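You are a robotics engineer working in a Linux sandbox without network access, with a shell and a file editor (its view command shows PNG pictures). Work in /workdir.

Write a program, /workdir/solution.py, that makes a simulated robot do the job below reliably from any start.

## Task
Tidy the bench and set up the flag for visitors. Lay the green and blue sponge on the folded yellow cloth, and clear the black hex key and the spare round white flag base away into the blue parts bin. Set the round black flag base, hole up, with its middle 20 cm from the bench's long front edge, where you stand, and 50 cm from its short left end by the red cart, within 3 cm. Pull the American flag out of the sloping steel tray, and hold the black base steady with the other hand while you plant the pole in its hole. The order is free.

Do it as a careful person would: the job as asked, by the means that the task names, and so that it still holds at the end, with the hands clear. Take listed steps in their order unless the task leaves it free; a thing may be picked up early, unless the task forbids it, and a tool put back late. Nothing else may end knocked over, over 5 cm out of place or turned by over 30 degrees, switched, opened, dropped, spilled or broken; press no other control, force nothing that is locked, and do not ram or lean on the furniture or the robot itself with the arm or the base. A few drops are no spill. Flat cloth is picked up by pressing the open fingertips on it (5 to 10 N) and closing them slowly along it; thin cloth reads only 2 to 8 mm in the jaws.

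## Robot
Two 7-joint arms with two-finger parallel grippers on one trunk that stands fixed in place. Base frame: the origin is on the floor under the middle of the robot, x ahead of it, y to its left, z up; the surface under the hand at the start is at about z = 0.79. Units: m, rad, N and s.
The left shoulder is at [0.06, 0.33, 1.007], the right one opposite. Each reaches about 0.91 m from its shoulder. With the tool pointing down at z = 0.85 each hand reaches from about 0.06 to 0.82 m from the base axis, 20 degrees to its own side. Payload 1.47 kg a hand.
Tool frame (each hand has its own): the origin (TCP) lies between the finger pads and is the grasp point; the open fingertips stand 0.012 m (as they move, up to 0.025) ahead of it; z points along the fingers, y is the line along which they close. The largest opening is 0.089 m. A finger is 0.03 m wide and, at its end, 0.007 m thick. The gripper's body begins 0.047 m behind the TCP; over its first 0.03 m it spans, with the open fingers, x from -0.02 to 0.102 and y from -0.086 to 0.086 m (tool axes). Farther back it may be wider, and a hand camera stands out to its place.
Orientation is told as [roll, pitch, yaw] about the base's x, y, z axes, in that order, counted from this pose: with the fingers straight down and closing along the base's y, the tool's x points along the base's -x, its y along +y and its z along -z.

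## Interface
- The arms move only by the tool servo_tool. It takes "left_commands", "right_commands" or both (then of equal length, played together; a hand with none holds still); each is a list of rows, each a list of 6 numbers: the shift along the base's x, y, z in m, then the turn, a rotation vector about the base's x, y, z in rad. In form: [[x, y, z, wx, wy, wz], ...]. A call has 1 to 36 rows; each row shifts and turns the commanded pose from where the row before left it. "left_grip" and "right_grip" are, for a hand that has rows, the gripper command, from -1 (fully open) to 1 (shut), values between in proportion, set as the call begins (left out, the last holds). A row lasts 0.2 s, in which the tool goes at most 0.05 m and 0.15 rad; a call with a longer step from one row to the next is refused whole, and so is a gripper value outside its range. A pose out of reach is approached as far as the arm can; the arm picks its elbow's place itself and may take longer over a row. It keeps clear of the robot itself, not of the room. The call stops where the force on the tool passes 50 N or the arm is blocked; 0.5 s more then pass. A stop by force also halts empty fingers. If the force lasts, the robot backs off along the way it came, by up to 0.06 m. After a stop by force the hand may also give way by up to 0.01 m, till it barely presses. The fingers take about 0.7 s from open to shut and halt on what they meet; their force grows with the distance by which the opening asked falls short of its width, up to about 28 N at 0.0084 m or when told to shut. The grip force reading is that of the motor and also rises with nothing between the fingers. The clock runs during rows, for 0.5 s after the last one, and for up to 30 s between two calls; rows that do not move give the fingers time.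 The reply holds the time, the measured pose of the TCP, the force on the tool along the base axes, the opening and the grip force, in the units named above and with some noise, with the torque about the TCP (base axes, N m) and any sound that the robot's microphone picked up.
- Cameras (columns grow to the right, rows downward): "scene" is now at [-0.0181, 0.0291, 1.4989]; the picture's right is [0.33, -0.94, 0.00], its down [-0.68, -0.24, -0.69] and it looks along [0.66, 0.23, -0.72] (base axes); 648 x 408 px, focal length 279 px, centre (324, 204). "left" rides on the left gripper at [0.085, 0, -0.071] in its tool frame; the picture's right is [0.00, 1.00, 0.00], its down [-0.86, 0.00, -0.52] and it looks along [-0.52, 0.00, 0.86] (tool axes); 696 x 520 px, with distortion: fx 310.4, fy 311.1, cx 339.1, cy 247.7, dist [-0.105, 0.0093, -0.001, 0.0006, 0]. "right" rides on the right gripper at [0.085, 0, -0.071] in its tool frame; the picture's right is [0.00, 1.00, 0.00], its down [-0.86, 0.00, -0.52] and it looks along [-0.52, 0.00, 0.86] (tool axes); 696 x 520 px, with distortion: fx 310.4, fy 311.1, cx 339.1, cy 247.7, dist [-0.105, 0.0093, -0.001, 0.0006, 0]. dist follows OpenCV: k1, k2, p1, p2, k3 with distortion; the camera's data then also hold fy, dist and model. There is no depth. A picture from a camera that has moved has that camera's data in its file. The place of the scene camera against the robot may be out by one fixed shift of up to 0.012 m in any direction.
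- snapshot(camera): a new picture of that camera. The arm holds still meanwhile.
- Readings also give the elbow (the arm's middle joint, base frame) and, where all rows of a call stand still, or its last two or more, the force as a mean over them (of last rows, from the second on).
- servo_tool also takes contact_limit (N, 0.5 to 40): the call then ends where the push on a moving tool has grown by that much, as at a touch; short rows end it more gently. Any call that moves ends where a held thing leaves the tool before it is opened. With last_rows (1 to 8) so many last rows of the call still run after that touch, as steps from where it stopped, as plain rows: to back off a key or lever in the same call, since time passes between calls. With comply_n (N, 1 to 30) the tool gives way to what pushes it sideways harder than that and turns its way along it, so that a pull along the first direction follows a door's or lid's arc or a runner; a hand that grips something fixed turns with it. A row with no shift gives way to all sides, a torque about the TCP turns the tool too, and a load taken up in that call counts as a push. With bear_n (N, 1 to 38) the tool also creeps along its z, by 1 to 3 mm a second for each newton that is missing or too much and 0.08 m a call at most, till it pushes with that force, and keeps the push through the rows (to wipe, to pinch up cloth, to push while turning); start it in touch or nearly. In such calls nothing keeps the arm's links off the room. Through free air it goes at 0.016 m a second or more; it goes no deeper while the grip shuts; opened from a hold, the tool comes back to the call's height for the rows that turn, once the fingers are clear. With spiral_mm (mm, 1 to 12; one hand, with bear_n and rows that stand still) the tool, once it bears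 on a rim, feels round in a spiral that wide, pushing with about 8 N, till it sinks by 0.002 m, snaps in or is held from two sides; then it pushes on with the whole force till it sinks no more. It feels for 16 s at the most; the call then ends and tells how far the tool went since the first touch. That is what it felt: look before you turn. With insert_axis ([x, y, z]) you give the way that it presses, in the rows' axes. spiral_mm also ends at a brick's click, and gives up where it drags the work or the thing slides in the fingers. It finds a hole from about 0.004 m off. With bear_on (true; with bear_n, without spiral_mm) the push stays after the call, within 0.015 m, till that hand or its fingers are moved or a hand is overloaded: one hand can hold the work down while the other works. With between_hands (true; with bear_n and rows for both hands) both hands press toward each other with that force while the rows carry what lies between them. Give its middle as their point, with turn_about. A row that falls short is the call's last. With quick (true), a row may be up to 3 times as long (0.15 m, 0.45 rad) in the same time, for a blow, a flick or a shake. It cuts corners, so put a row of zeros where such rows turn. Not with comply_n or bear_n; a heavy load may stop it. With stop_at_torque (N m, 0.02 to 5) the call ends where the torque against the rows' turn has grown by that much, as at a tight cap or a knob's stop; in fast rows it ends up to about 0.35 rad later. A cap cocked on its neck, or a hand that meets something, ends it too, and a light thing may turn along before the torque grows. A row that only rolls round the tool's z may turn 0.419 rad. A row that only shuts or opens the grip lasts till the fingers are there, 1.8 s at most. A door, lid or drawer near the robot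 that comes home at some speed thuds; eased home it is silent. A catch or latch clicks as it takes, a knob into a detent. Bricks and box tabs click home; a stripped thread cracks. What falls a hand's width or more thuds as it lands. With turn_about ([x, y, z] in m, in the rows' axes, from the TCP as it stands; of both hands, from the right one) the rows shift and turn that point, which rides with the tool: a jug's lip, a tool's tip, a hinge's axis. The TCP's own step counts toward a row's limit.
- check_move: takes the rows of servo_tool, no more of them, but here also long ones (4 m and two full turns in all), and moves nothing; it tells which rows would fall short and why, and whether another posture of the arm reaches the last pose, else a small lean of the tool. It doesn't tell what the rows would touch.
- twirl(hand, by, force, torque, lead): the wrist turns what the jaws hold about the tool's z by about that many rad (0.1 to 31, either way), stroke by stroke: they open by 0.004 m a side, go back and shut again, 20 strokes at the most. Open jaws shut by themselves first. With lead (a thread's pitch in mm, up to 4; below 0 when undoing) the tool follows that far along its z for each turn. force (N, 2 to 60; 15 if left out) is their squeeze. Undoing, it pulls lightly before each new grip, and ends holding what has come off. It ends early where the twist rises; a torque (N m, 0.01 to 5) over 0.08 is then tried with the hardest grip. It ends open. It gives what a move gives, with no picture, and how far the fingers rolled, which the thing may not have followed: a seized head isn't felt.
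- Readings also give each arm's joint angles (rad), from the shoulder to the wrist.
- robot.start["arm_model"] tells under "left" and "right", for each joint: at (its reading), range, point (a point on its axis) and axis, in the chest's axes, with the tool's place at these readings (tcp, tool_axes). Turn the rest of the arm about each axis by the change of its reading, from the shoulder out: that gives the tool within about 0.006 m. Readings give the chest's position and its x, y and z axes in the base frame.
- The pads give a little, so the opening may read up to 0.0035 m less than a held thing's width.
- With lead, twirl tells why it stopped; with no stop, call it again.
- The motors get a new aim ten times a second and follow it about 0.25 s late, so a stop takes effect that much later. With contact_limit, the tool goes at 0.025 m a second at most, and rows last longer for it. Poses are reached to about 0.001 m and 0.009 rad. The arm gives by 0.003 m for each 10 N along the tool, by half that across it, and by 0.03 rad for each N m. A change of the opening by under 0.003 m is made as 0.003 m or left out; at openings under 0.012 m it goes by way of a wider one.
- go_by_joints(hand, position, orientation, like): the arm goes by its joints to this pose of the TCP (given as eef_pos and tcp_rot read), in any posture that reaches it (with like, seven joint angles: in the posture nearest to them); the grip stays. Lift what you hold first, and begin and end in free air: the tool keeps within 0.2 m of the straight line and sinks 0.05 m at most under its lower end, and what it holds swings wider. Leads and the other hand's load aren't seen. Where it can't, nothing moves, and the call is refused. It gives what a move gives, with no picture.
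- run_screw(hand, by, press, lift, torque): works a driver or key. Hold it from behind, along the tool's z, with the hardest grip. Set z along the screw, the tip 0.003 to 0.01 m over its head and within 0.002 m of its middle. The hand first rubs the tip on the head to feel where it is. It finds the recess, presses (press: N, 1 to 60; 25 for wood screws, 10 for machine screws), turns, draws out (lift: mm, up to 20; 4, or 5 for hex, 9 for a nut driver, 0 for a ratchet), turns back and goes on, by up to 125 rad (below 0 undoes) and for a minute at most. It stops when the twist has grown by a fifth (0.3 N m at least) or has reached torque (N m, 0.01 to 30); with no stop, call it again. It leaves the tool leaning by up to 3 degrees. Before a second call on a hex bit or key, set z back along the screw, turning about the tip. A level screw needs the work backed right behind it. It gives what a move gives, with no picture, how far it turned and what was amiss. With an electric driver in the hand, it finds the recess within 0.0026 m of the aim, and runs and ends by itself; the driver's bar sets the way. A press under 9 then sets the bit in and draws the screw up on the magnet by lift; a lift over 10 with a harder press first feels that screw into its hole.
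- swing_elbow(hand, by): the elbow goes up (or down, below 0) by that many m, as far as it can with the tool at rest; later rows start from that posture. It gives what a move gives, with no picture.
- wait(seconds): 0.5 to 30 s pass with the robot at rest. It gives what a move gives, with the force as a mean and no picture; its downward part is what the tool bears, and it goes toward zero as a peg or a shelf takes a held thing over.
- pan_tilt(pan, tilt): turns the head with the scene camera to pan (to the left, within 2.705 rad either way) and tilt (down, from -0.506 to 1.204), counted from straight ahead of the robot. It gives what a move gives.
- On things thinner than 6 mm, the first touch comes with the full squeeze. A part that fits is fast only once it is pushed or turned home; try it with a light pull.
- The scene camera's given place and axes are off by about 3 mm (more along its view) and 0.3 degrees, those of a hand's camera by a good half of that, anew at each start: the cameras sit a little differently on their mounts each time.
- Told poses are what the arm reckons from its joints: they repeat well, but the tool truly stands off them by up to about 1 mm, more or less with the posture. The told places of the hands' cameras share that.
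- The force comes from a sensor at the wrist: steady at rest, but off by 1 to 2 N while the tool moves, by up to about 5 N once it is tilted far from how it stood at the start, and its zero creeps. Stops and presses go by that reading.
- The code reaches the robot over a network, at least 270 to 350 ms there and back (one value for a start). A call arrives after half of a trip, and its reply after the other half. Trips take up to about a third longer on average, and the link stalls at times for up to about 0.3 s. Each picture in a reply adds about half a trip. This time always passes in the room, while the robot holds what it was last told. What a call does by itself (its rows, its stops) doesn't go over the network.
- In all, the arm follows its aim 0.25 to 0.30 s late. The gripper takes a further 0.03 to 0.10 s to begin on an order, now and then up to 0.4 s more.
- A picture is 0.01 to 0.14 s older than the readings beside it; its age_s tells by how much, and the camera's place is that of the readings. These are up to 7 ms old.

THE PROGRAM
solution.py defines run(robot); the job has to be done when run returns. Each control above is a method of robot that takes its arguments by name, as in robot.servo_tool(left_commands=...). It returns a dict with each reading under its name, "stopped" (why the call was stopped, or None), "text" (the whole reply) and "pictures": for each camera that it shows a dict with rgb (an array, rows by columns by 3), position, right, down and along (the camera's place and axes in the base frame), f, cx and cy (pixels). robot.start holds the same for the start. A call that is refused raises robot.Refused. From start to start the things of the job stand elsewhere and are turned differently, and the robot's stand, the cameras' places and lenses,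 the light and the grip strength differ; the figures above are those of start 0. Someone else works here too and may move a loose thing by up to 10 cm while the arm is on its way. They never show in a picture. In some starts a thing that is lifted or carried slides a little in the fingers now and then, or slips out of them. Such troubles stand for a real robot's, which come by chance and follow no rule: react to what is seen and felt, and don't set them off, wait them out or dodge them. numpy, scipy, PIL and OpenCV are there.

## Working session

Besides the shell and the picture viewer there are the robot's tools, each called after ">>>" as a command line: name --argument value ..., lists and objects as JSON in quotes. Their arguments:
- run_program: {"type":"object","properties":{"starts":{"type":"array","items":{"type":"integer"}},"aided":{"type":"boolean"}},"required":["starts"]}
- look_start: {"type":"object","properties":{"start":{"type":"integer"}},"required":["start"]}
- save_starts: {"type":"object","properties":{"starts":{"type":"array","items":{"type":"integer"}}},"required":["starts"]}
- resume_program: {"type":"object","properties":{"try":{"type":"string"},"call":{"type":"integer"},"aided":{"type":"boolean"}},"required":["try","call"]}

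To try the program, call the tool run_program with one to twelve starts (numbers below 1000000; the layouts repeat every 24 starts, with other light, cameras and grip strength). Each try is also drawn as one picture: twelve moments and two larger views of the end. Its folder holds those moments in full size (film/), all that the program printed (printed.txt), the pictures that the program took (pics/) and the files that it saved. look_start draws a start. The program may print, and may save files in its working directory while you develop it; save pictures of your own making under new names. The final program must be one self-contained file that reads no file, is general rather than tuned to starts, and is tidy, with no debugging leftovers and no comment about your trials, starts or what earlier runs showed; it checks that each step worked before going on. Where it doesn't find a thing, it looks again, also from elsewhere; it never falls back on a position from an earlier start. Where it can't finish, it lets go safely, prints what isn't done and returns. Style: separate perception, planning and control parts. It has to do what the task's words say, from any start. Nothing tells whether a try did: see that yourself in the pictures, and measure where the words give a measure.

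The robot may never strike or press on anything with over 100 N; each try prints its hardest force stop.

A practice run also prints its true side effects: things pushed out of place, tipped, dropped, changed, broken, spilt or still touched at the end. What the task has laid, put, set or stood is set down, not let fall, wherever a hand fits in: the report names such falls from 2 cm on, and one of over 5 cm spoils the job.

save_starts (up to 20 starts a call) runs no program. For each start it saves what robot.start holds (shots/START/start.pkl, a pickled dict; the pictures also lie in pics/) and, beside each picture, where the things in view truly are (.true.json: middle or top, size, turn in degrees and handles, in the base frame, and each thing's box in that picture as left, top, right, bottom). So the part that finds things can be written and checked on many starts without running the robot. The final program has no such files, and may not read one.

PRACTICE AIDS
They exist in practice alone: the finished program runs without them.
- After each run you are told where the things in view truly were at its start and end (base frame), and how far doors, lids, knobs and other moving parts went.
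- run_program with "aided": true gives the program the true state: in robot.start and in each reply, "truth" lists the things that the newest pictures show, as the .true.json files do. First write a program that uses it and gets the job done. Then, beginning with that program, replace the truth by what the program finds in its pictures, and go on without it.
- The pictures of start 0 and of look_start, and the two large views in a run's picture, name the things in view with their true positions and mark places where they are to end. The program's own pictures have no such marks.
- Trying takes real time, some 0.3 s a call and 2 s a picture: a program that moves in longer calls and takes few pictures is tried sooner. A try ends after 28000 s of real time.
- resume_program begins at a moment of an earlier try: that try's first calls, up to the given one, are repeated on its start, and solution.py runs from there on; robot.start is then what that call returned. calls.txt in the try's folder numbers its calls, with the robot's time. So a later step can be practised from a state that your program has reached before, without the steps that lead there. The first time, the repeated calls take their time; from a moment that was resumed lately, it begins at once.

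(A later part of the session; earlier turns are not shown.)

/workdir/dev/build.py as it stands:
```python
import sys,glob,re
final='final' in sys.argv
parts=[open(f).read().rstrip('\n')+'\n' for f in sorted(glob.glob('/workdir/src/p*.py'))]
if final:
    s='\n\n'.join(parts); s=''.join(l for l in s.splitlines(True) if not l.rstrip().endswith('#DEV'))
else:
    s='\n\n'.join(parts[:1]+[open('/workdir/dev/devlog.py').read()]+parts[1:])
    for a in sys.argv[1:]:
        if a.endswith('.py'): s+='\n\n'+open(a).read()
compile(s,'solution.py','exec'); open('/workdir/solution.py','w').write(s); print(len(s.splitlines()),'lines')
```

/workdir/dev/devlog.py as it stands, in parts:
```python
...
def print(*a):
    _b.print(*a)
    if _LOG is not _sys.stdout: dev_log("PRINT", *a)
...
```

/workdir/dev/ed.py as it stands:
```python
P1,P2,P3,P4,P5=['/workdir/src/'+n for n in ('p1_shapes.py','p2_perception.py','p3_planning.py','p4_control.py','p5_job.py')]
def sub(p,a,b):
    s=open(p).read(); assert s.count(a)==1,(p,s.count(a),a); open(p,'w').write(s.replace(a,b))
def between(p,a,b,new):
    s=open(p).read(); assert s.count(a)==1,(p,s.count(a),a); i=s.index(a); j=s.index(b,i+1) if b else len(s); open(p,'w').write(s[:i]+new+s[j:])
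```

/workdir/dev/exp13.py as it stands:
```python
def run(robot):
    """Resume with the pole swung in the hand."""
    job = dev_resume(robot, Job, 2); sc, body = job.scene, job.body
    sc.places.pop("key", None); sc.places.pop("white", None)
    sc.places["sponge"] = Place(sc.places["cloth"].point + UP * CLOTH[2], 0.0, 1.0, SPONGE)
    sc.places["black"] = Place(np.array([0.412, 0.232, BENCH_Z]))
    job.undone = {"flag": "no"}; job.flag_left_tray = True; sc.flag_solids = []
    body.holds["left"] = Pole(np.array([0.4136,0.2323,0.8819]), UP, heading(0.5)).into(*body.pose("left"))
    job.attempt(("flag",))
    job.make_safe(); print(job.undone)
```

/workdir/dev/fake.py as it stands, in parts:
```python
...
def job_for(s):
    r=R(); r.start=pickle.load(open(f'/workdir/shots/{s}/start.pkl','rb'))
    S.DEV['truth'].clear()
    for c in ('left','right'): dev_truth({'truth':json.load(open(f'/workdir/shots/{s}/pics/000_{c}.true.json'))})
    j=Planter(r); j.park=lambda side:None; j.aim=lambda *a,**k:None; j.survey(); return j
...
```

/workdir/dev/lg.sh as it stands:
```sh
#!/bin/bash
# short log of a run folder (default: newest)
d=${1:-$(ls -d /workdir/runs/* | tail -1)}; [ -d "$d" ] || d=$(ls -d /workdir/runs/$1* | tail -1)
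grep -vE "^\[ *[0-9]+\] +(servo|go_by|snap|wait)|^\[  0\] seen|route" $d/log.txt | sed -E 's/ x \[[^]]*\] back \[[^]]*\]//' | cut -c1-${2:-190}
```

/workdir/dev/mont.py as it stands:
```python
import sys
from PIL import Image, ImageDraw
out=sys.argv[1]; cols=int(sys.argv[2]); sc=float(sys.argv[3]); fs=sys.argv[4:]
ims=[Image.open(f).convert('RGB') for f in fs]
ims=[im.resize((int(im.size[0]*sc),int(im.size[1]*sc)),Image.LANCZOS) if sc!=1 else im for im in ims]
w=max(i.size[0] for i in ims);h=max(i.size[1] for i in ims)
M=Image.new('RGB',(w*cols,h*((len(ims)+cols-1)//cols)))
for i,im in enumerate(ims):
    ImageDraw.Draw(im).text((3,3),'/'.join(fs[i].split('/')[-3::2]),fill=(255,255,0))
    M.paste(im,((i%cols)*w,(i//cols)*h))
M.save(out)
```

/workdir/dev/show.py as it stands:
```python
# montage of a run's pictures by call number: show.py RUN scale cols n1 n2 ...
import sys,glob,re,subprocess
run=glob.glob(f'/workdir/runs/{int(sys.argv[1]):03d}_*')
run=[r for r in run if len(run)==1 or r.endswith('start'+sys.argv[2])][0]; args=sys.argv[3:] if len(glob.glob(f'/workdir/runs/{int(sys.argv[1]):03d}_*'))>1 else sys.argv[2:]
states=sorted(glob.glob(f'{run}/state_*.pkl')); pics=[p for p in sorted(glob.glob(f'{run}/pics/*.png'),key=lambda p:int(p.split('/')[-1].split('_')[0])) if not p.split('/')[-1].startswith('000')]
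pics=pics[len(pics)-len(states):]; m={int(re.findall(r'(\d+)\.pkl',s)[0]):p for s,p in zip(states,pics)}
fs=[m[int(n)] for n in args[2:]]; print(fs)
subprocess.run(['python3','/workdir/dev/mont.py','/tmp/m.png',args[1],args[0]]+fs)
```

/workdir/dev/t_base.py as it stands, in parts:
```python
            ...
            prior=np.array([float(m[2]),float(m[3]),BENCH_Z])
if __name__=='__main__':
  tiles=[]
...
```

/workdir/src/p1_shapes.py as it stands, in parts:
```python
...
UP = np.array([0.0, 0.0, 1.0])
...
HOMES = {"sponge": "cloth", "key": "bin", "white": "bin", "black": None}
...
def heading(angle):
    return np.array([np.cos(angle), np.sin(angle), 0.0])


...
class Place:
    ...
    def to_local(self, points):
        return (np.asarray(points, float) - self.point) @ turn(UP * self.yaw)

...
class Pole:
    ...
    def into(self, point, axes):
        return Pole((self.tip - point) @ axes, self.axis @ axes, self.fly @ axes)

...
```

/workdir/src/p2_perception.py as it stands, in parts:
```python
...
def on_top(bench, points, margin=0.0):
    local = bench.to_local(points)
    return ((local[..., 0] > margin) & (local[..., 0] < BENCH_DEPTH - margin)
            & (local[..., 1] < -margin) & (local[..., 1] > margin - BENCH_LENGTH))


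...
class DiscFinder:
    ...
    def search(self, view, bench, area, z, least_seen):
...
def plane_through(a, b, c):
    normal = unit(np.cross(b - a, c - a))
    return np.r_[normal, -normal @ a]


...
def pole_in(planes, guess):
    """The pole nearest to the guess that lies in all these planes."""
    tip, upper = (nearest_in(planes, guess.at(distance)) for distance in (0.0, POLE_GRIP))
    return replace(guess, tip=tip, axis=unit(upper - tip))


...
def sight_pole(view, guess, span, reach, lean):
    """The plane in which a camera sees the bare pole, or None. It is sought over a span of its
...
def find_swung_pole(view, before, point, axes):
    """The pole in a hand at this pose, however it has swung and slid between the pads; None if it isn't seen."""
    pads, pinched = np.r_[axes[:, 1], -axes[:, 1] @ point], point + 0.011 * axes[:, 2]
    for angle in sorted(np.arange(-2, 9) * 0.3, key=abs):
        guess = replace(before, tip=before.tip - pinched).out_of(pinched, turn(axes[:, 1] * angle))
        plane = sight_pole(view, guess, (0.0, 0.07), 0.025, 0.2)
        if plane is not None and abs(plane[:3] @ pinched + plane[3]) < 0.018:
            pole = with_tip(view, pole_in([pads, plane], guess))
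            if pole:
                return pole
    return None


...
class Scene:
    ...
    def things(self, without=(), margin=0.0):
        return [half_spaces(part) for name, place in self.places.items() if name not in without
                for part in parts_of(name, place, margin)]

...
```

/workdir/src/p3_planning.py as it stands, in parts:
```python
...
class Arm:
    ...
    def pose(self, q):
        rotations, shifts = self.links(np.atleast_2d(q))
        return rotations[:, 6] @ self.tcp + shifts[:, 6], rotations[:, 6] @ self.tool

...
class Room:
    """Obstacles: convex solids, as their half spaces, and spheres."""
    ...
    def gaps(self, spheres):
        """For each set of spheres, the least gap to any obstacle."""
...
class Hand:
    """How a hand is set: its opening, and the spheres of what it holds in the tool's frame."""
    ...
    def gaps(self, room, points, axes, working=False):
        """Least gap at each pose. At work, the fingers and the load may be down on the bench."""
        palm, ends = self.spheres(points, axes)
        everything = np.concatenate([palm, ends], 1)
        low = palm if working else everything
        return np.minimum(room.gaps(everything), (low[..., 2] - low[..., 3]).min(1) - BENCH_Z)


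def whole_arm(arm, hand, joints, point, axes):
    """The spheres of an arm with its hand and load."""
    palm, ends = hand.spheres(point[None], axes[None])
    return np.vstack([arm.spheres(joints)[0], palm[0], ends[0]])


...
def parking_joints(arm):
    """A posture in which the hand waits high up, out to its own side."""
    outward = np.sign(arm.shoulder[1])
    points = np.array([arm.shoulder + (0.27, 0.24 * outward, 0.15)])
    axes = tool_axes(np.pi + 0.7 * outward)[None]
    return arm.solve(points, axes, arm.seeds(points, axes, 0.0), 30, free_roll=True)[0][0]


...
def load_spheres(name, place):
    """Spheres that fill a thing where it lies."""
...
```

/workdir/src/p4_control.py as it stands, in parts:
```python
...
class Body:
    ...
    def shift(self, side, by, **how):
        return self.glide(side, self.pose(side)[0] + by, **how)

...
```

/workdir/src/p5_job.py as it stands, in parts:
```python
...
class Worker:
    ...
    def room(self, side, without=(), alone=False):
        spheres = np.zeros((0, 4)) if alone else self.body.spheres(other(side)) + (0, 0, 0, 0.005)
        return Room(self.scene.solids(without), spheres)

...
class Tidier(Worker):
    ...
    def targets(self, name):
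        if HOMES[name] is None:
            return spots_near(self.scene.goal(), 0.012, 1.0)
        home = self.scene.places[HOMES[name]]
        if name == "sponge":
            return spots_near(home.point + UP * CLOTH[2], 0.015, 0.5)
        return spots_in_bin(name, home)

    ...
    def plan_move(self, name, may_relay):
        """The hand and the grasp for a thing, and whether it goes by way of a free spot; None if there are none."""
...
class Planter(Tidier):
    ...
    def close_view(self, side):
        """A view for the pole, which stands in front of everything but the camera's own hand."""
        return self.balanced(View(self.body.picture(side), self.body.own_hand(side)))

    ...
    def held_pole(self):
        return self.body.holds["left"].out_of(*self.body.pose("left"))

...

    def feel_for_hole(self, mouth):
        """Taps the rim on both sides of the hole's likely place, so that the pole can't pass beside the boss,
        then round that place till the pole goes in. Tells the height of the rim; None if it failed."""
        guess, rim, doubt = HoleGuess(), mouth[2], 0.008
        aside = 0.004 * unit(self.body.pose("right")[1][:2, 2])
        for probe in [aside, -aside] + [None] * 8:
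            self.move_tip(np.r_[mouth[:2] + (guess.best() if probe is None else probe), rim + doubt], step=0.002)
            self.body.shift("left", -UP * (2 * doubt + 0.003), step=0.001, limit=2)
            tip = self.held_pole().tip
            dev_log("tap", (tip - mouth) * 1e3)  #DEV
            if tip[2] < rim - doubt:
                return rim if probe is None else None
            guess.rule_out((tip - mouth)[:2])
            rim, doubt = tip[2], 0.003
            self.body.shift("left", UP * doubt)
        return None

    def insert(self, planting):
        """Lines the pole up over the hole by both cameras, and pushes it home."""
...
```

```bash
cd /workdir; dev/lg.sh 041 200 | tail -n +91; python3 dev/show.py 41 0.8 3 18 24 69 70 73 74
```

```text
[126] tap [0.2097 0.426  3.0151]
[129] tap [-0.3311 -0.0551  2.9756]
[132] tap [ 1.1003 -0.7375  2.9153]
[135] tap [ 0.0097 -0.974   3.1151]
[138] tap [-0.333   1.7566  2.977 ]
[141] tap [ 1.0588 -0.7181  3.1162]
[146] base in sight 0.75
[146] base line 0.001 peak 2.42
[146] base line -0.006 peak 3.45
[146] base line -0.0001 peak 1.49
[146] base line 0.0003 peak 2.84
[146] seen black [0.4158 0.2277 0.79  ] yaw 0 q 1.00 None err [ 1.8 -0.3] tyaw -138.0 tilt 0
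[150] pole line rival 0.0 0.0299 0.45 seen 0.066 off 0.0004 slope -0.004
[150] pole line rival 0.0 0.0287 0.71 seen 0.04 off 0.0016 slope -0.032
[150] pole held [0.4127 0.2254 0.8325] [0.0209 0.0208 0.9996] centre [0.4156 0.2283 0.9714] truth ([0.413, 0.229, 0.969], 2) [0.414, 0.228, 0.798]
[152] tap [-3.9158  2.1574  3.0304]
[155] tap [ 3.55   -2.8302  3.0935]
[158] tap [ 0.2165  0.0277 -3.1836]
[159] depth 0.024177073511674863 True
[172] pole line rival 0.0015 0.0622 0.54 seen 0.115 off 0.0064 slope 0.044
[174] pole line rival 0.0064 0.0656 0.57 seen 0.115 off 0.0063 slope 0.039
[179] pole line rival 0.011 0.0562 0.49 seen 0.115 off -0.0066 slope -0.048
[179] pole standing [0.4136 0.2289 0.8008] [-0.0517 -0.0006  0.9987] centre [0.4064 0.2288 0.9396] truth ([0.408, 0.229, 0.937], 3) [0.414, 0.228, 0.797]
[180] PRINT {}Traceback (most recent call last):
  File "/workdir/dev/show.py", line 7, in <module>
    fs=[m[int(n)] for n in args[2:]]; print(fs)
        ~^^^^^^^^
KeyError: 69
```

View /tmp/m.png

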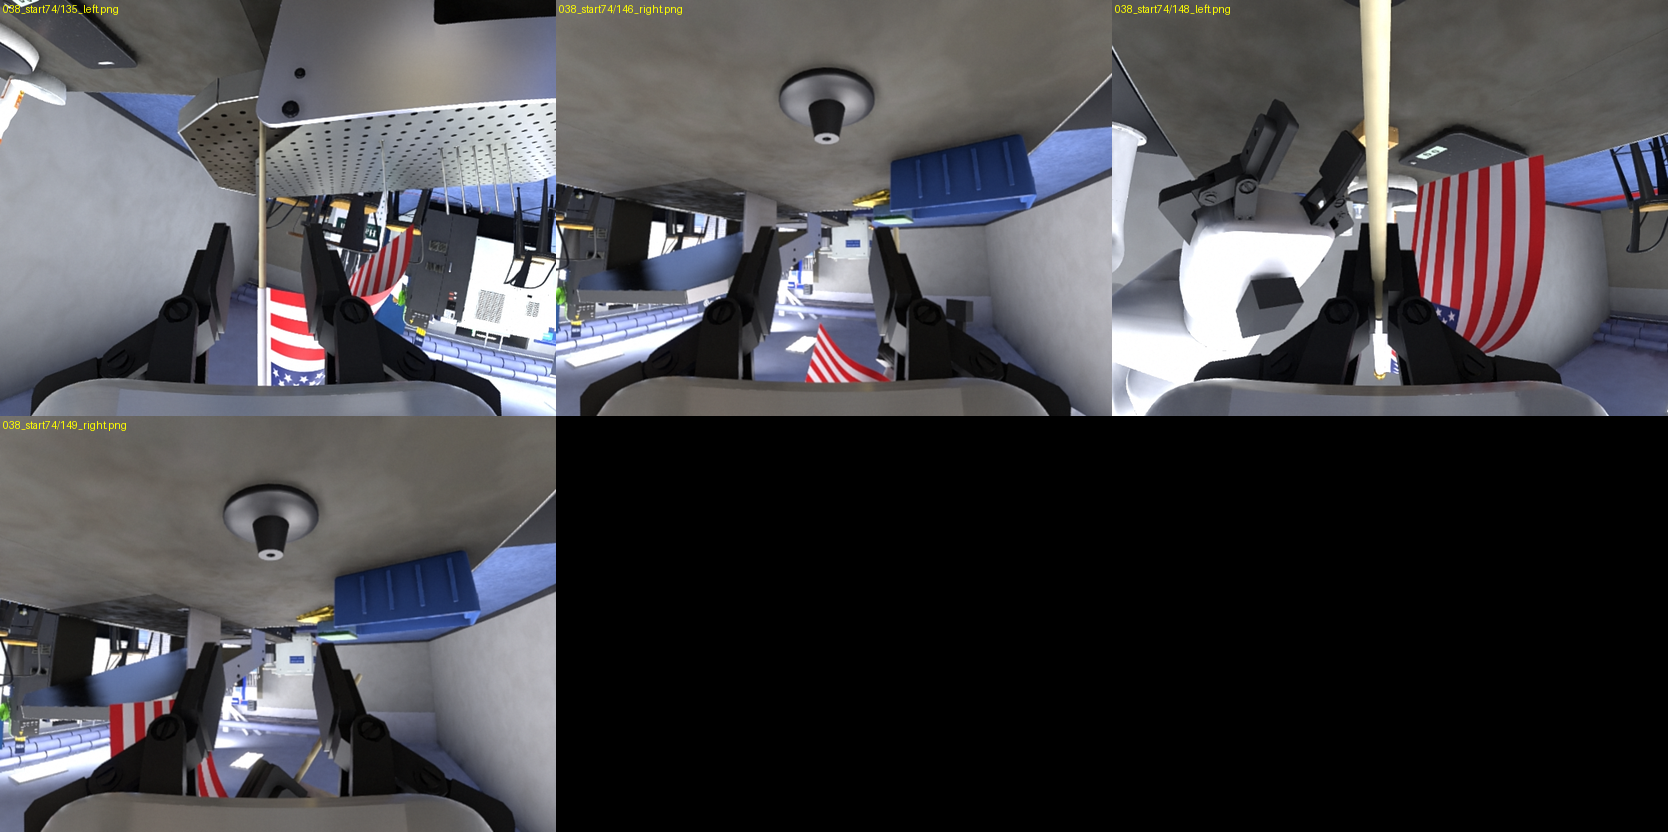

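```bash
cd /workdir; grep snap runs/041_start74/log.txt | tr '\n' ' '; python3 dev/show.py 41 0.8 3 18 68 70 73 74 150;  awk '/^\[ 70\]/{f=1} /^\[113\]/{f=0} f' runs/041_start74/log.txt | grep -E "servo|tap" | cut -c1-140
```

```text
[ 10]    snap right [ 12]    snap left [ 13]    snap right [ 18]    snap right [ 22]    snap right [ 24]    snap right [ 36]    snap left [ 38]    snap left [ 43]    snap right [ 49]    snap left [ 62]    snap right [ 64]    snap left [ 65]    snap right [ 68]    snap right [ 70]    snap left [ 73]    snap left [ 74]    snap right [106]    snap right [108]    snap left [111]    snap left [112]    snap right [144]    snap right [146]    snap left [149]    snap left [150]    snap right [172]    snap right [174]    snap right [179]    snap left ['/workdir/runs/041_start74/pics/171_right.png', '/workdir/runs/041_start74/pics/227_right.png', '/workdir/runs/041_start74/pics/229_left.png', '/workdir/runs/041_start74/pics/232_left.png', '/workdir/runs/041_start74/pics/233_right.png', '/workdir/runs/041_start74/pics/313_right.png']
[ 71]    servo l  p [0.3961 0.2092 0.9783] w 0.0048 gf 24.1 F [-0.4  0.8 -0.7] t 488.2 cpu 29  
[ 72]    servo l {'contact_limit': 3} p [0.3975 0.209  0.9287] w 0.0048 gf 24.0 F [-0.3  0.5 -0.7] t 491.7 cpu 29  
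[ 75]    servo l  p [0.393  0.212  0.9258] w 0.0048 gf 24.7 F [-0.1  0.7 -0.6] t 494.5 cpu 29  
[ 76]    servo l {'contact_limit': 2} p [0.393  0.2115 0.9215] w 0.0048 gf 24.0 F [-0.4  0.4 -0.1] t 496.6 cpu 29 STOP stopped in row 6 (lef
[ 76] tap [-2.8168  1.7873  3.4474]
[ 77]    servo l  p [0.3929 0.2115 0.9249] w 0.0048 gf 24.0 F [-0.1  0.2 -0.6] t 497.6 cpu 29  
[ 78]    servo l  p [0.3992 0.2075 0.9244] w 0.0048 gf 24.1 F [-0.4  0.5 -0.7] t 499.3 cpu 29  
[ 79]    servo l {'contact_limit': 2} p [0.3994 0.2071 0.9212] w 0.0048 gf 24.0 F [ 0.1  0.5 -0.2] t 501.4 cpu 29 STOP stopped in row 6 (lef
[ 79] tap [ 3.5189 -1.569   3.3369]
[ 80]    servo l  p [0.3991 0.2071 0.9247] w 0.0048 gf 24.2 F [ 0.   0.3 -0.7] t 502.4 cpu 29  
[ 81]    servo l  p [0.3957 0.2092 0.9234] w 0.0048 gf 24.4 F [ 0.   0.3 -0.7] t 503.8 cpu 29  
[ 82]    servo l {'contact_limit': 2} p [0.3961 0.2097 0.9215] w 0.0048 gf 23.8 F [ 0.1  0.5 -0.7] t 505.8 cpu 29 STOP stopped in row 6 (lef
[ 82] tap [0.3388 0.1879 3.4969]
[ 83]    servo l  p [0.396  0.2097 0.9249] w 0.0048 gf 24.3 F [ 0.1  0.3 -0.7] t 506.8 cpu 29  
[ 84]    servo l  p [0.3951 0.2085 0.9236] w 0.0048 gf 23.8 F [ 0.1  0.3 -0.3] t 507.9 cpu 29  
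[ 85]    servo l {'contact_limit': 2} p [0.3954 0.2083 0.9213] w 0.0048 gf 24.0 F [0.  0.5 0.3] t 509.9 cpu 29 STOP stopped in row 6 (left h
[ 85] tap [-0.3978 -1.1727  3.2969]
[ 86]    servo l  p [0.3951 0.2094 0.9243] w 0.0048 gf 24.0 F [ 0.1  0.4 -0.4] t 511.0 cpu 29  
[ 87]    servo l  p [0.396  0.2092 0.9243] w 0.0048 gf 24.2 F [-0.4  0.8 -0.7] t 512.1 cpu 29  
[ 88]    servo l {'contact_limit': 2} p [0.396  0.2086 0.9212] w 0.0048 gf 23.9 F [0.  0.4 0.1] t 514.0 cpu 29 STOP stopped in row 6 (left h
[ 88] tap [ 0.262  -0.0659  3.3669]
[ 89]    servo l  p [0.3957 0.2087 0.9241] w 0.0048 gf 24.1 F [-0.1  0.4 -0.7] t 515.1 cpu 29  
[ 90]    servo l  p [0.3958 0.2099 0.9242] w 0.0048 gf 23.3 F [ 0.1  0.3 -0.6] t 516.1 cpu 29  
[ 91]    servo l {'contact_limit': 2} p [0.3962 0.209  0.9215] w 0.0048 gf 24.4 F [ 0.4  0.4 -0.2] t 518.3 cpu 29 STOP stopped in row 6 (lef
[ 91] tap [ 0.4022 -0.4727  3.4969]
[ 92]    servo l  p [0.3954 0.2092 0.9242] w 0.0048 gf 24.0 F [ 0.   0.6 -0.8] t 519.4 cpu 29  
[ 93]    servo l  p [0.3956 0.2092 0.9242] w 0.0048 gf 23.5 F [ 0.   0.7 -0.9] t 520.4 cpu 29  
[ 94]    servo l {'contact_limit': 2} p [0.3953 0.21   0.9215] w 0.0048 gf 24.1 F [ 0.1  0.2 -0.1] t 522.4 cpu 29 STOP stopped in row 5 (lef
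[ 94] tap [-0.5215  0.4132  3.4703]
[ 95]    servo l  p [0.3955 0.2102 0.9247] w 0.0048 gf 24.2 F [ 0.4  0.4 -0.4] t 523.4 cpu 29  
[ 96]    servo l  p [0.3945 0.2089 0.9244] w 0.0048 gf 24.5 F [-0.2  0.3 -0.5] t 524.5 cpu 29  
[ 97]    servo l {'contact_limit': 2} p [0.3948 0.2083 0.9213] w 0.0048 gf 24.3 F [-0.1  0.3  0.5] t 526.5 cpu 29 STOP stopped in row 6 (lef
[ 97] tap [-1.91   -0.5528  3.2346]
[ 98]    servo l  p [0.3946 0.2088 0.9247] w 0.0048 gf 24.2 F [ 0.   0.3 -0.4] t 527.6 cpu 29  
[ 99]    servo l  p [0.3956 0.2086 0.9237] w 0.0048 gf 24.3 F [-0.3  0.2 -0.5] t 528.7 cpu 29  
[100]    servo l {'contact_limit': 2} p [0.3958 0.2079 0.9213] w 0.0048 gf 23.4 F [0.  0.2 0.6] t 530.7 cpu 29 STOP stopped in row 6 (left h
[100] tap [-0.058  -1.6475  3.2703]
[101]    servo l  p [0.3954 0.2081 0.9245] w 0.0048 gf 24.3 F [ 0.1  0.5 -0.5] t 531.8 cpu 29  
[102]    servo l  p [0.3955 0.2094 0.9233] w 0.0048 gf 24.2 F [ 0.   0.3 -0.5] t 532.9 cpu 29  
[103]    servo l {'contact_limit': 2} p [0.3956 0.2087 0.9214] w 0.0048 gf 23.9 F [-0.2  0.2 -0.1] t 534.8 cpu 29 STOP stopped in row 5 (lef
[103] tap [-0.258  -0.8475  3.3703]
[104]    servo l  p [0.3955 0.2091 0.9247] w 0.0048 gf 23.5 F [-0.1  0.3 -0.6] t 535.9 cpu 29  
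[105]    servo l  p [0.3953 0.2093 0.9849] w 0.0048 gf 23.8 F [-0.1  0.4 -0.4] t 539.4 cpu 29  
[107]    servo l  p [0.355  0.1623 0.9842] w 0.0048 gf 24.0 F [ 0.3 -0.4 -0.4] t 541.8 cpu 29  
[109]    servo l  p [0.3963 0.2092 0.9781] w 0.0048 gf 24.4 F [-0.1  0.1 -0.5] t 544.7 cpu 30  
[110]    servo l {'contact_limit': 3} p [0.3964 0.2093 0.9285] w 0.0048 gf 24.3 F [-0.1  0.4 -0.2] t 548.2 cpu 30  
```

View /tmp/m.png

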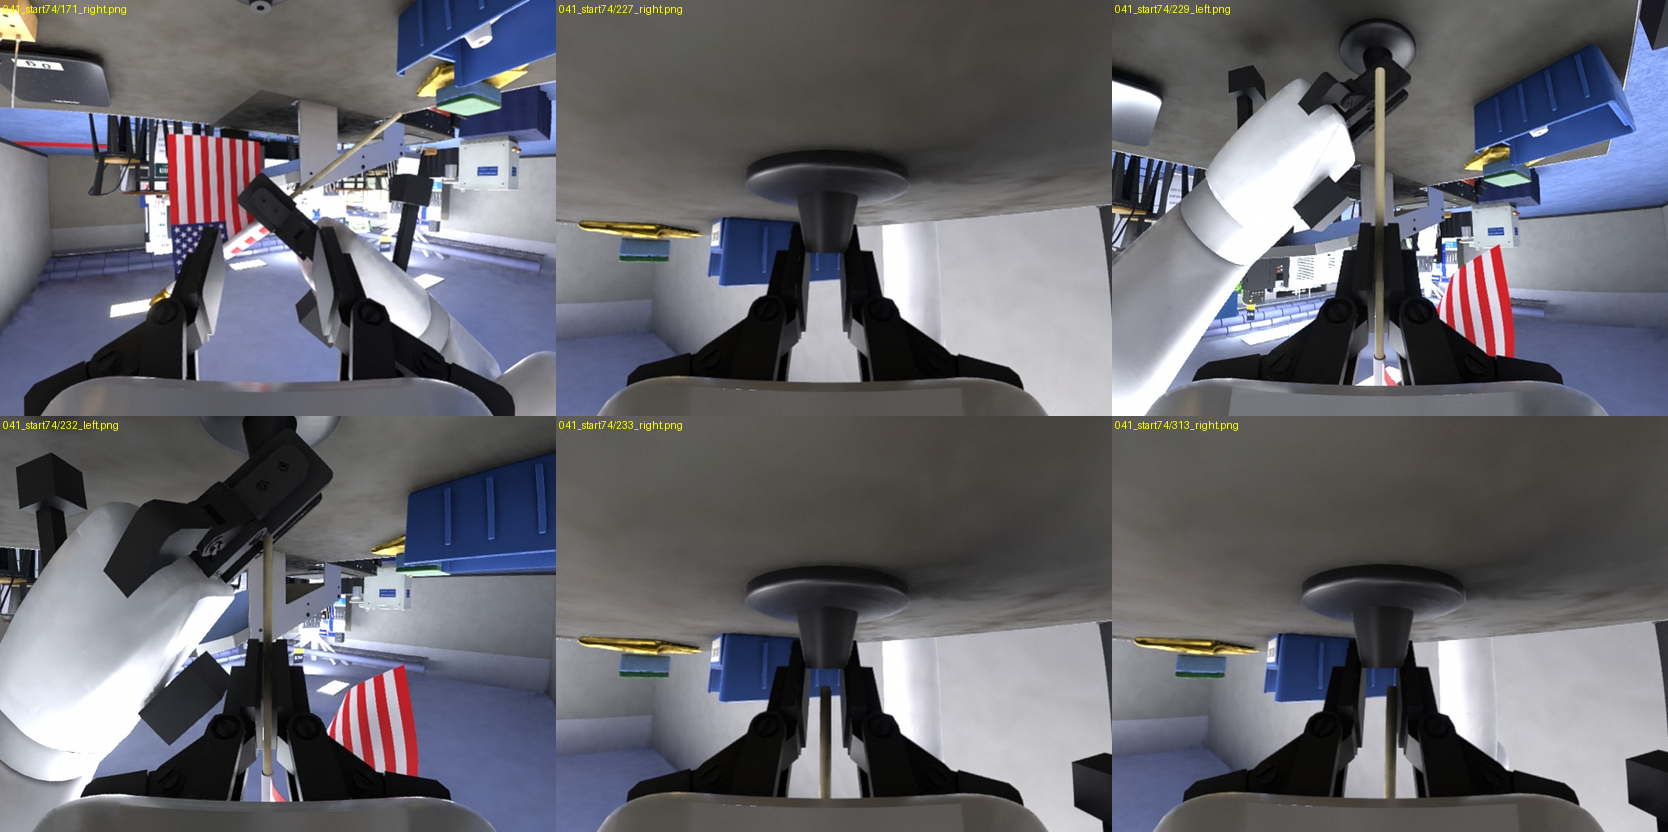

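```bash
cd /workdir; python3 - <<'E'
import glob,re,os
import numpy as np
for d in sorted(glob.glob('runs/03[2-9]_*')+glob.glob('runs/04*')):
    f=d+'/log.txt'
    if not os.path.exists(f): continue
    taps=[]; u=None
    for l in open(f):
        m=re.search(r'PLAN steady.*? z \[ *(\S+) +(\S+)',l)
        if m: u=np.array([float(m[1]),float(m[2])]); u/=np.linalg.norm(u)
        m=re.search(r'tap \[ *(\S+) +(\S+) +(\S+) *\]',l)
        if m:
            p=np.array([float(m[1]),float(m[2])]); taps.append((p@u, p@[-u[1],u[0]], float(m[3])))
        if ('depth' in l or 'base in sight' in l or 'PRINT' in l) and taps:
            print(d[5:], ' '.join(f'({a:.1f},{b:.1f})' for a,b,_ in taps if abs(a)<3), 'IN' if 'depth' in l else '--'); taps=[]
E
```

```text
032_start27 (-0.5,0.4) IN
032_start31 (-0.2,0.3) IN
032_start33 (-0.9,0.1) (0.2,-0.7) (-0.5,-0.1) (0.7,0.9) IN
032_start34 (-0.4,-0.2) IN
032_start48 (0.1,-0.2) IN
032_start49 (0.9,0.4) IN
032_start50 (-0.3,0.4) IN
032_start51 (0.7,0.0) IN
032_start52 (-2.9,-0.5) (-0.4,0.1) IN
032_start56 (-0.6,-0.2) (-0.5,-0.2) (0.0,0.7) (1.1,-1.0) (-0.6,0.1) (0.3,-0.3) (1.7,0.9) IN
032_start58 (0.4,-0.1) IN
033_start53 (0.2,0.6) IN
034_start53 (-0.4,-0.8) IN
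035_start53 (0.2,0.5) (-1.1,-1.1) IN
037_start8 (0.2,0.2) IN
038_start72 (0.2,-0.5) IN
038_start73 (-0.7,-0.4) (-0.2,0.3) IN
038_start74 (0.1,0.0) IN
038_start74 (-0.1,-0.7) IN
038_start74 (-0.2,0.2) IN
038_start74 (-0.3,0.4) IN
038_start75 (-0.2,-0.2) IN
038_start76 (0.1,-0.1) IN
038_start77 (0.3,-0.0) IN
038_start78 (-0.3,0.0) (0.5,0.2) IN
038_start79 (-0.2,-0.5) IN
038_start80 (0.8,-0.5) (0.0,-0.6) (0.6,0.4) IN
038_start81 (-0.3,-0.8) (-0.1,0.2) (0.1,0.1) (1.7,-0.1) (-1.2,0.7) (0.8,-0.3) (0.2,0.3) (0.1,0.1) (-1.3,-0.0) (-0.4,0.9) (1.2,1.0) (1.2,-1.9) --
038_start81 (0.7,0.2) IN
038_start82 (0.3,-0.9) (-0.7,0.3) (0.4,-0.6) IN
038_start83 (-0.5,0.7) IN
041_start74 (-0.1,-0.4) (-0.4,1.2) (-0.2,-0.1) (-0.6,0.1) (0.7,0.0) (1.1,1.7) (-1.0,1.3) (-0.3,0.8) --
041_start74 (-0.4,-0.2) (0.6,0.5) (0.1,-0.5) (0.2,0.3) (-1.3,-0.1) (-0.6,0.7) (1.4,-1.1) (-1.3,-0.1) --
041_start74 (-0.1,-0.2) IN
```

```bash
cd /workdir; cat > /tmp/e3.py <<'E'
import sys; sys.path.insert(0,'/workdir/dev')
from ed import *
sub(P2,"plane[3]) < 0.018:","plane[3]) < 0.03:")
sub(P5,"[aside, -aside] + [None] * 8","[aside, -aside] + [None] * 7")
sub(P5,'''            self.body.shift("left", UP * doubt)
        return None
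''','''            self.body.shift("left", UP * doubt)
            self.track_pole()
        return None
''')
sub(P5,'''    def feel_for_hole(self''','''    def track_pole(self):
        """Follows the pole with the right camera, since a tap may turn it a little between the pads."""
        guess, (point, axes) = self.held_pole(), self.body.pose("left")
        plane = sight_pole(self.close_view("right"), guess, (0.004, 0.07), 0.008, 0.08)
        if plane is not None:
            pads = plane_through(guess.tip, guess.tip + guess.axis, guess.tip + axes[:, 2])
            self.body.holds["left"] = pole_in([pads, plane], guess).into(point, axes)

    def feel_for_hole(self''')
E
python3 /tmp/e3.py;  python3 dev/build.py dev/exp13.py
```

```text
2626 lines
```

>>> resume_program --try "038_start74" --call 120 --aided true

```text
start 74: the program ran to its end; ended at 519 s after 91 calls; force stops 0; side effects: none; picture: runs/042_start74/film.png
truly, at the start (base frame, m): sponge middle [0.746, 0.301, 0.806]; folded cleaning cloth middle [0.396, 0.611, 0.8], turned -44.0 degrees; flag desk stand middle [0.514, 0.139, 0.806], turned 178.0 degrees; demo bench top [0.59, 0.04, 0.79], turned -90.0 degrees; small american flag middle [0.678, 0.482, 1.081], turned 124.0 degrees; black stand's hole top [0.514, 0.139, 0.797], turned 178.0 degrees; flag desk stand middle [0.542, 0.59, 0.806], turned 16.0 degrees; parts bin middle [0.298, 0.402, 0.822], turned 107.0 degrees; hex key middle [0.539, 0.44, 0.792], turned 49.0 degrees; locating pin middle [0.548, 0.018, 0.845], turned -90.0 degrees; locating pin middle [0.548, 0.0, 0.845], turned -90.0 degrees; locating pin middle [0.548, -0.018, 0.845], turned -90.0 degrees; locating pin middle [0.548, -0.036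, 0.845], turned -90.0 degrees; flag cloth middle [0.697, 0.541, 1.105], its own corners [[0.675, 0.489, 1.092], [0.707, 0.58, 1.024], [0.779, 0.546, 1.088], [0.676, 0.514, 1.189]], 35% lying open; bolt middle [0.302, 0.388, 0.803], turned -163.0 degrees; pin block middle [0.53, -0.009, 0.803], turned -90.0 degrees
truly, at the end (base frame, m): sponge middle [0.396, 0.614, 0.826]; folded cleaning cloth middle [0.396, 0.611, 0.8], turned -44.0 degrees; flag desk stand middle [0.414, 0.228, 0.806], turned -138.0 degrees; demo bench top [0.59, 0.04, 0.79], turned -90.0 degrees; small american flag middle [0.408, 0.229, 0.937], turned -151.0 degrees; black stand's hole top [0.414, 0.228, 0.797], turned -138.0 degrees; flag desk stand middle [0.313, 0.405, 0.823], turned -11.0 degrees; parts bin middle [0.298, 0.402, 0.822], turned 107.0 degrees; small checkered flag middle [0.534, -0.577, 0.937], turned 90.0 degrees; flag cloth middle [0.576, -0.558, 0.968], its own corners [[0.535, -0.573, 0.949], [0.61, -0.535, 0.889], [0.617, -0.623, 0.94], [0.538, -0.57, 1.05]], 37% lying open; flag cloth middle [0.373, 0.256, 0.969], its own corners [[0.403, 0.226, 0.949], [0.344, 0.281, 0.89], [0.383, 0.326, 0.959], [0.398, 0.227, 1.049]], 35% lying open; washer middle [0.268, 0.416, 0.795], turned -163.0 degrees; bolt middle [0.304, 0.382, 0.803], turned -172.0 degrees; flag desk stand middle [0.53, -0.58, 0.806], turned -90.0 degrees
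truly, parts that move: kitchen scale tare button slides from 0 (shut) to 2 (open) mm: -0 at the start, -0 to -0 on the way, -0 at the end; turntable plate turns from 0 (shut) to 360 (open) degrees: 0 at the start, 0 to 0 on the way, 0 at the end
With the flag: the pole does not sit in the hand as it should.
{}
```

```bash
cd /workdir; dev/lg.sh 042 170 | grep -vE "base line|stripes|fallen" | tail -n +13; grep -A14 "PLAN flag" runs/042_start74/log.txt | cut -c1-150 | head -12; grep -B5 "PLAN flag" runs/042_start74/log.txt | cut -c1-150
```

```text
[ 17] pole line rival 0.0 1e-04 0.11 seen -0.001 off -0.0272 slope -0.047
[ 17] pole line rival 0.0 0.0419 0.6 seen 0.07 off 0.0203 slope -0.028
[ 17] tip 0.81 -0.0405 00000000025888877887787788888888877777777777777777767777767777777777777777
[ 17] pole swung [0.3522 0.3379 0.9135] [ 0.3936 -0.6971  0.5992] centre [0.4069 0.241  0.9967] truth ([0.407, 0.24, 0.995], 52) [0.411, 0.231, 0.797]
[ 20] PLAN flag HIGH left  cost 1.34 [0.318  0.1104 0.8169] z [-0.    0.19 -0.98] q [ 0.75 -0.3   0.04  2.42 -0.14  1.16 -0.72]
[ 24] set down at 0.0003
[ 31] PLAN pole left  cost 2.35 [0.3167 0.0778 0.82  ] z [-0.   -0.45 -0.89] q [ 1.45 -0.76 -0.88  2.75 -0.31  0.66 -0.71]
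[ 34] pole line rival 0.0 0.0532 0.46 seen 0.115 off -0.0013 slope -0.001
[ 41] PLAN steady right  cost 0.26 [0.4143 0.2301 0.837 ] z [-0.56  0.47 -0.68] q [0.3  0.93 0.66 1.14 0.31 1.3  1.36]
[ 41] PLAN plant left  cost 2.94 [0.3931 0.2099 0.8997] z [ 0.57  0.68 -0.45] q [ 1.81 -0.18 -0.58  2.4  -0.94  1.69 -0.69]
[ 48] seen black [0.4103 0.2328 0.79  ] yaw 0 q 0.73 None err [-0.7  1.8] tyaw -164.0 tilt 0
[ 51] pole line rival 0.0012 0.0437 0.66 seen 0.066 off -0.0018 slope 0.0
[ 51] pole line rival 0.0 0.0394 0.6 seen 0.066 off 0.0033 slope -0.002
[ 51] tip 0.78 0.0075 00000000000000000000000000000000000000000267777777777777777777777777777777
[ 51] pole held [0.4115 0.2273 0.8902] [0.0014 0.0042 1.    ] centre [0.4117 0.2279 1.0292] truth ([0.409, 0.229, 1.026], 0) [0.411, 0.231, 0.797]
[ 56] base in sight 0.7916666666666666
[ 56] seen black [0.4166 0.2276 0.79  ] yaw 0 q 1.00 None err [ 2.6 -0.4] tyaw -138.0 tilt 0
[ 60] pole line rival 0.0 0.0312 0.47 seen 0.066 off 0.0003 slope -0.001
[ 60] pole line rival 0.0 0.0289 0.74 seen 0.039 off -0.0003 slope -0.002
[ 60] pole held [0.4168 0.2283 0.8328] [ 0.0003 -0.0019  1.    ] centre [0.4168 0.2281 0.9718] truth ([0.415, 0.229, 0.969], 0) [0.414, 0.228, 0.798]
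[ 62] tap [-3.2688  2.6328  3.2542]
[ 64] pole line rival 0.0 0.0332 0.73 seen 0.046 off -0.0002 slope 0.0
[ 66] tap [ 2.6435 -1.5909  3.2546]
[ 68] pole line rival 0.0 0.0322 0.76 seen 0.042 off 0.0003 slope -0.016
[ 70] tap [ 0.1397 -0.1566 -2.7544]
[ 71] depth 0.02411106285002207 True
[ 83] pole line rival 0.0029 0.0619 0.54 seen 0.115 off 0.007 slope 0.048
[ 85] pole line rival 0.0051 0.065 0.57 seen 0.115 off 0.0068 slope 0.041
[ 90] pole line rival 0.0106 0.0577 0.5 seen 0.115 off -0.0075 slope -0.056
[ 90] pole standing [0.4141 0.2285 0.801 ] [-0.0571 -0.0059  0.9984] centre [0.4062 0.2277 0.9398] truth ([0.408, 0.229, 0.937], 3) [0.414, 0.228, 0.797]
[ 91] PRINT {}
[ 20] PLAN flag HIGH left  cost 1.34 [0.318  0.1104 0.8169] z [-0.    0.19 -0.98] x [-0.   -0.98 -0.19] back [0.   0.   0.12] q [ 0.75 -0.3   0.04  2.
[ 21]    go_by l  p [0.3178 0.1105 0.9368] w 0.0039 gf 23.8 F [ 0.   0.1 -0.3] t 363.0 cpu 16  
[ 22]    servo l  p [0.3178 0.1105 0.9368] w 0.0039 gf 23.4 F [ 0.1  0.1 -0.5] t 364.0 cpu 16  
[ 23]    servo l {'contact_limit': 4} p [0.3182 0.1104 0.8408] w 0.0039 gf 23.5 F [ 0.   0.1 -0.2] t 369.7 cpu 16  
[ 24]    servo l {'contact_limit': 2.5} p [0.3186 0.1103 0.8172] w 0.0039 gf 23.9 F [-0.2  0.4  0. ] t 374.1 cpu 16 STOP stopped in row 18 (left hand)
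[ 24] set down at 0.0003
[ 25]    servo l {'left_grip': 0.6} p [0.3189 0.11   0.8177] w 0.0177 gf 0.1 F [ 1.  -0.3  1.3] t 375.9 cpu 16  
[ 26]    servo l  p [0.3183 0.1108 0.8473] w 0.0179 gf 0.0 F [-0.2  0.1 -0.4] t 377.6 cpu 16  
[ 27]    servo l  p [0.3178 0.1104 0.9369] w 0.0179 gf 0.1 F [-0.1 -0.2 -0.1] t 379.1 cpu 16  
[ 28]    go_by l  p [0.3435 0.1107 1.0982] w 0.0179 gf 0.1 F [ 0.   0.3 -0.6] t 381.1 cpu 16  
[ 29]    snap left
[ 29] stripes [0.] left [0.2428 0.153  0.82  ]
[ 17] tip 0.81 -0.0405 00000000025888877887787788888888877777777777777777767777767777777777777777
[ 17] pole swung [0.3522 0.3379 0.9135] [ 0.3936 -0.6971  0.5992] centre [0.4069 0.241  0.9967] truth ([0.407, 0.24, 0.995], 52) [0.411, 0.231, 0.797]
[ 18]    go_by r  p [ 0.4588 -0.099   1.1507] w 0.0455 gf 0.2 F [-1.2 -2.2  0.2] t 354.7 cpu 16  
[ 19]    go_by r  p [ 0.3392 -0.334   1.1746] w 0.0455 gf 0.0 F [-1.5 -1.2  0.5] t 357.1 cpu 16  
[ 20]    go_by r  p [ 0.3301 -0.5695  1.1572] w 0.0455 gf 0.0 F [-0.3  0.3  0. ] t 359.5 cpu 16  
[ 20] PLAN flag HIGH left  cost 1.34 [0.318  0.1104 0.8169] z [-0.    0.19 -0.98] x [-0.   -0.98 -0.19] back [0.   0.   0.12] q [ 0.75 -0.3   0.04  2.
```

```bash
cd /workdir; python3 dev/build.py; grep -E "seen key" runs/038_start80/log.txt | head -4 | cut -c1-150; cat > dev/mc.py <<'E'
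# Monte Carlo: displace each thing as the co-worker might, and see whether there is a plan
import sys,os; os.environ['DEVOUT']='1'
sys.path.insert(0,'/workdir/dev'); from fake import *
import io,contextlib
S.dev_log=lambda *a:None
def cases(j,n,count,rng):
    pl=j.scene.places[n]; room=Room(j.scene.tray+j.scene.surrounds+j.scene.things((n,)),np.zeros((0,4)))
    for a in np.arange(count)*2*np.pi/count+rng.uniform(0,1):
        p=replace(pl,point=pl.point+heading(a)*rng.uniform(0.06,0.10),yaw=pl.yaw+rng.uniform(-0.4,0.4))
        sp=load_spheres(n,p)
        if room.gaps(sp[None])[0]>0.003 and on_top(j.scene.bench,sp[:,:3],0.01).all(): yield p
if __name__=='__main__':
  count=int(sys.argv[1]); bad=[]
  for s in map(int,sys.argv[2:]):
    j=job_for(s); rng=np.random.default_rng(s)
    j.body.spheres=lambda side:whole_arm(j.body.arms[side],Hand(0.05),q:=parking_joints(j.body.arms[side]),*(x[0] for x in j.body.arms[side].pose(q)))
    for n in ('sponge','key','black','white'):
        if n not in j.scene.places or (HOMES[n] and HOMES[n] not in j.scene.places): print(s,n,'missing'); continue
        pl=j.scene.places[n]; out=[]
        for p in list(cases(j,n,count,rng)):
            j.scene.places[n]=p; plan=j.plan_move(n,True)
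            out.append('NONE' if not plan else f"{plan[0][0]}{'R'*plan[2]}{plan[1].cost:.0f}")
            if not plan: print('  NOPLAN',s,n,j.scene.bench.to_local(p.point).round(3),p.point.round(3),round(np.degrees(p.yaw-j.scene.bench.yaw))); bad.append((s,n,p.__dict__))
        print(s,n,' '.join(out),flush=True)
        t=j.targets(n)[0][0]; j.scene.places[n]=replace(pl,point=t.point,yaw=t.yaw)
  pickle.dump(bad,open(f'/tmp/bad_{sys.argv[2]}.pkl','wb'))
E
(OMP_NUM_THREADS=1 timeout 560 python3 dev/mc.py 10 0 1 2 3 4 5 > /tmp/mc_a.txt 2>&1 &) ; OMP_NUM_THREADS=1 timeout 560 python3 dev/mc.py 10 6 7 8 9 10 11 > /tmp/mc_b.txt 2>&1; sleep 5; cat /tmp/mc_a.txt /tmp/mc_b.txt
```

```text
2614 lines
[  0] seen key [0.7213 0.1465 0.79  ] yaw 164 q 0.99 1 err [-2.4 -4.9] tyaw 162.0 tilt 0
[ 27] seen key [0.7193 0.1535 0.79  ] yaw 166 q 1.00 1 err [-4.4  2.1] tyaw 162.0 tilt 0
[ 32] seen key [0.8018 0.109  0.79  ] yaw 169 q 1.00 1 err [-1.9  3.2] tyaw 166.0 tilt 0
[ 34] seen key [0.8038 0.1085 0.79  ] yaw 165 q 0.91 1 err [0.1 2.7] tyaw 166.0 tilt 0
Traceback (most recent call last):
  File "/workdir/dev/mc.py", line 24, in <module>
    print(s,n,' '.join(out),flush=True)
    ~~~~~^^^^^^^^^^^^^^^^^^^^^^^^^^^^^^
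TypeError: print() got an unexpected keyword argument 'flush'
Traceback (most recent call last):
  File "/workdir/dev/mc.py", line 24, in <module>
    print(s,n,' '.join(out),flush=True)
    ~~~~~^^^^^^^^^^^^^^^^^^^^^^^^^^^^^^
TypeError: print() got an unexpected keyword argument 'flush'
```

```bash
cd /workdir; sed -i 's/^import io,contextlib/from builtins import print/' dev/mc.py
(OMP_NUM_THREADS=1 timeout 560 python3 dev/mc.py 10 0 1 2 3 4 5 > /tmp/mc_a.txt 2>&1 &) ; OMP_NUM_THREADS=1 timeout 560 python3 dev/mc.py 10 6 7 8 9 10 11 > /tmp/mc_b.txt 2>&1; sleep 5; cat /tmp/mc_a.txt /tmp/mc_b.txt
```

```text
0 sponge l0 l1 l1 l2 l2
0 key rR2 l0 l0 l0 l0 l0 l0
0 black l0 l0 l0 l0 l0 l0 r0 r0 r0 l0
0 white l1 l0 l0 l0 l0 l0 l0
  NOPLAN 1 sponge [ 0.538 -0.357  0.   ] [0.85  0.075 0.79 ] 9
1 sponge NONE l1 l0 l0 r0 r1 r1 r2
1 key l0 l0 l0 l0 r0 r0 r0 r0 l0 l0
1 black r0 r0 l0 l0 l0 r0 r0 r0 r0
1 white l0 l0 l0 l0 l0 l0 l1
  NOPLAN 2 sponge [ 0.54  -0.343  0.   ] [0.748 0.391 0.79 ] 6
2 sponge l1 l3 NONE l3 l1 l0 l0 l0 l0 l1
2 key l0 l1 l0 l0 l0 l0 l0
2 black l0 l0 l0 l0 l0 l0 l0 l0
2 white l1 l1 l0 l0 l0 l0 l0
  NOPLAN 3 sponge [ 0.482 -0.355  0.   ] [0.793 0.079 0.79 ] 141
3 sponge NONE l1 l1 l0 l0 r1 r2 r3
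3 key l0 l0 l0 r0 l0 r0 r0 l0 l0 l0
3 black r0 r0 r0 r0 r0 r0 r0 r0
3 white l0 l0 l0 l0 l0 l0 l0 l1
  NOPLAN 4 sponge [ 0.446 -0.351  0.   ] [0.809 0.33  0.79 ] 123
4 sponge NONE l2 l1 l0 l0 l0 l1 l1 l3 l6
4 key missing
4 black l0 l0 l0 l0 l0 l0 l0 l0 l0 l0
4 white l1 l0 l0 l0 l0 l0 l0 l0 l0 l1
6 sponge l0 l0 l0 l0 l1 l0
6 key l0 l0 l0 l0 l0 rR3 l0 l0
6 black l0 l0 l0 l0 l0 l0 l0 l0 r0 l0
6 white l0 l0 l0 l0 l0 l0 l1
7 sponge l0 l0 l0 l1 l0 l0 l1
7 key l0 l0 l0 l0 l0 l0 l0
7 black l1 l0 l0 l0 l0 r0 l1
7 white l1 l0 l0 l0 l0 l0 l1
8 sponge r3 r3 r1 r0 r4
8 key missing
8 black r0 r0 r0 r0 r0 r0 r0
8 white l0 l0 l0 l0 l0 l0 l0 l1 l1 l1
  NOPLAN 9 sponge [ 0.572 -0.402  0.   ] [0.833 0.082 0.79 ] 143
  NOPLAN 9 sponge [ 0.533 -0.366  0.   ] [0.794 0.118 0.79 ] 148
  NOPLAN 9 sponge [ 0.608 -0.49   0.   ] [ 0.869 -0.006  0.79 ] 129
  NOPLAN 9 sponge [ 0.613 -0.435  0.   ] [0.874 0.048 0.79 ] 128
9 sponge NONE NONE r5 l2 l1 l1 l1 l3 NONE NONE
9 key r0 l0 l0 l0 l0 l0 l0 l0 l0
9 black r0 l0 l0 l0 l0 r0 r0 r0 r0 r0
9 white l1 l0 l0 l0 l0 r1
  NOPLAN 10 sponge [ 0.488 -0.338  0.   ] [0.9   0.093 0.79 ] 30
10 sponge l1 l0 l1 r1 r2 l4 NONE
10 key l0 l0 l0 l0 l1 r0 l0 l0
10 black r1 r1 r0 r0 r0 r0 r0 r1
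10 white l1 l0 l0 l0 l0 l0
```

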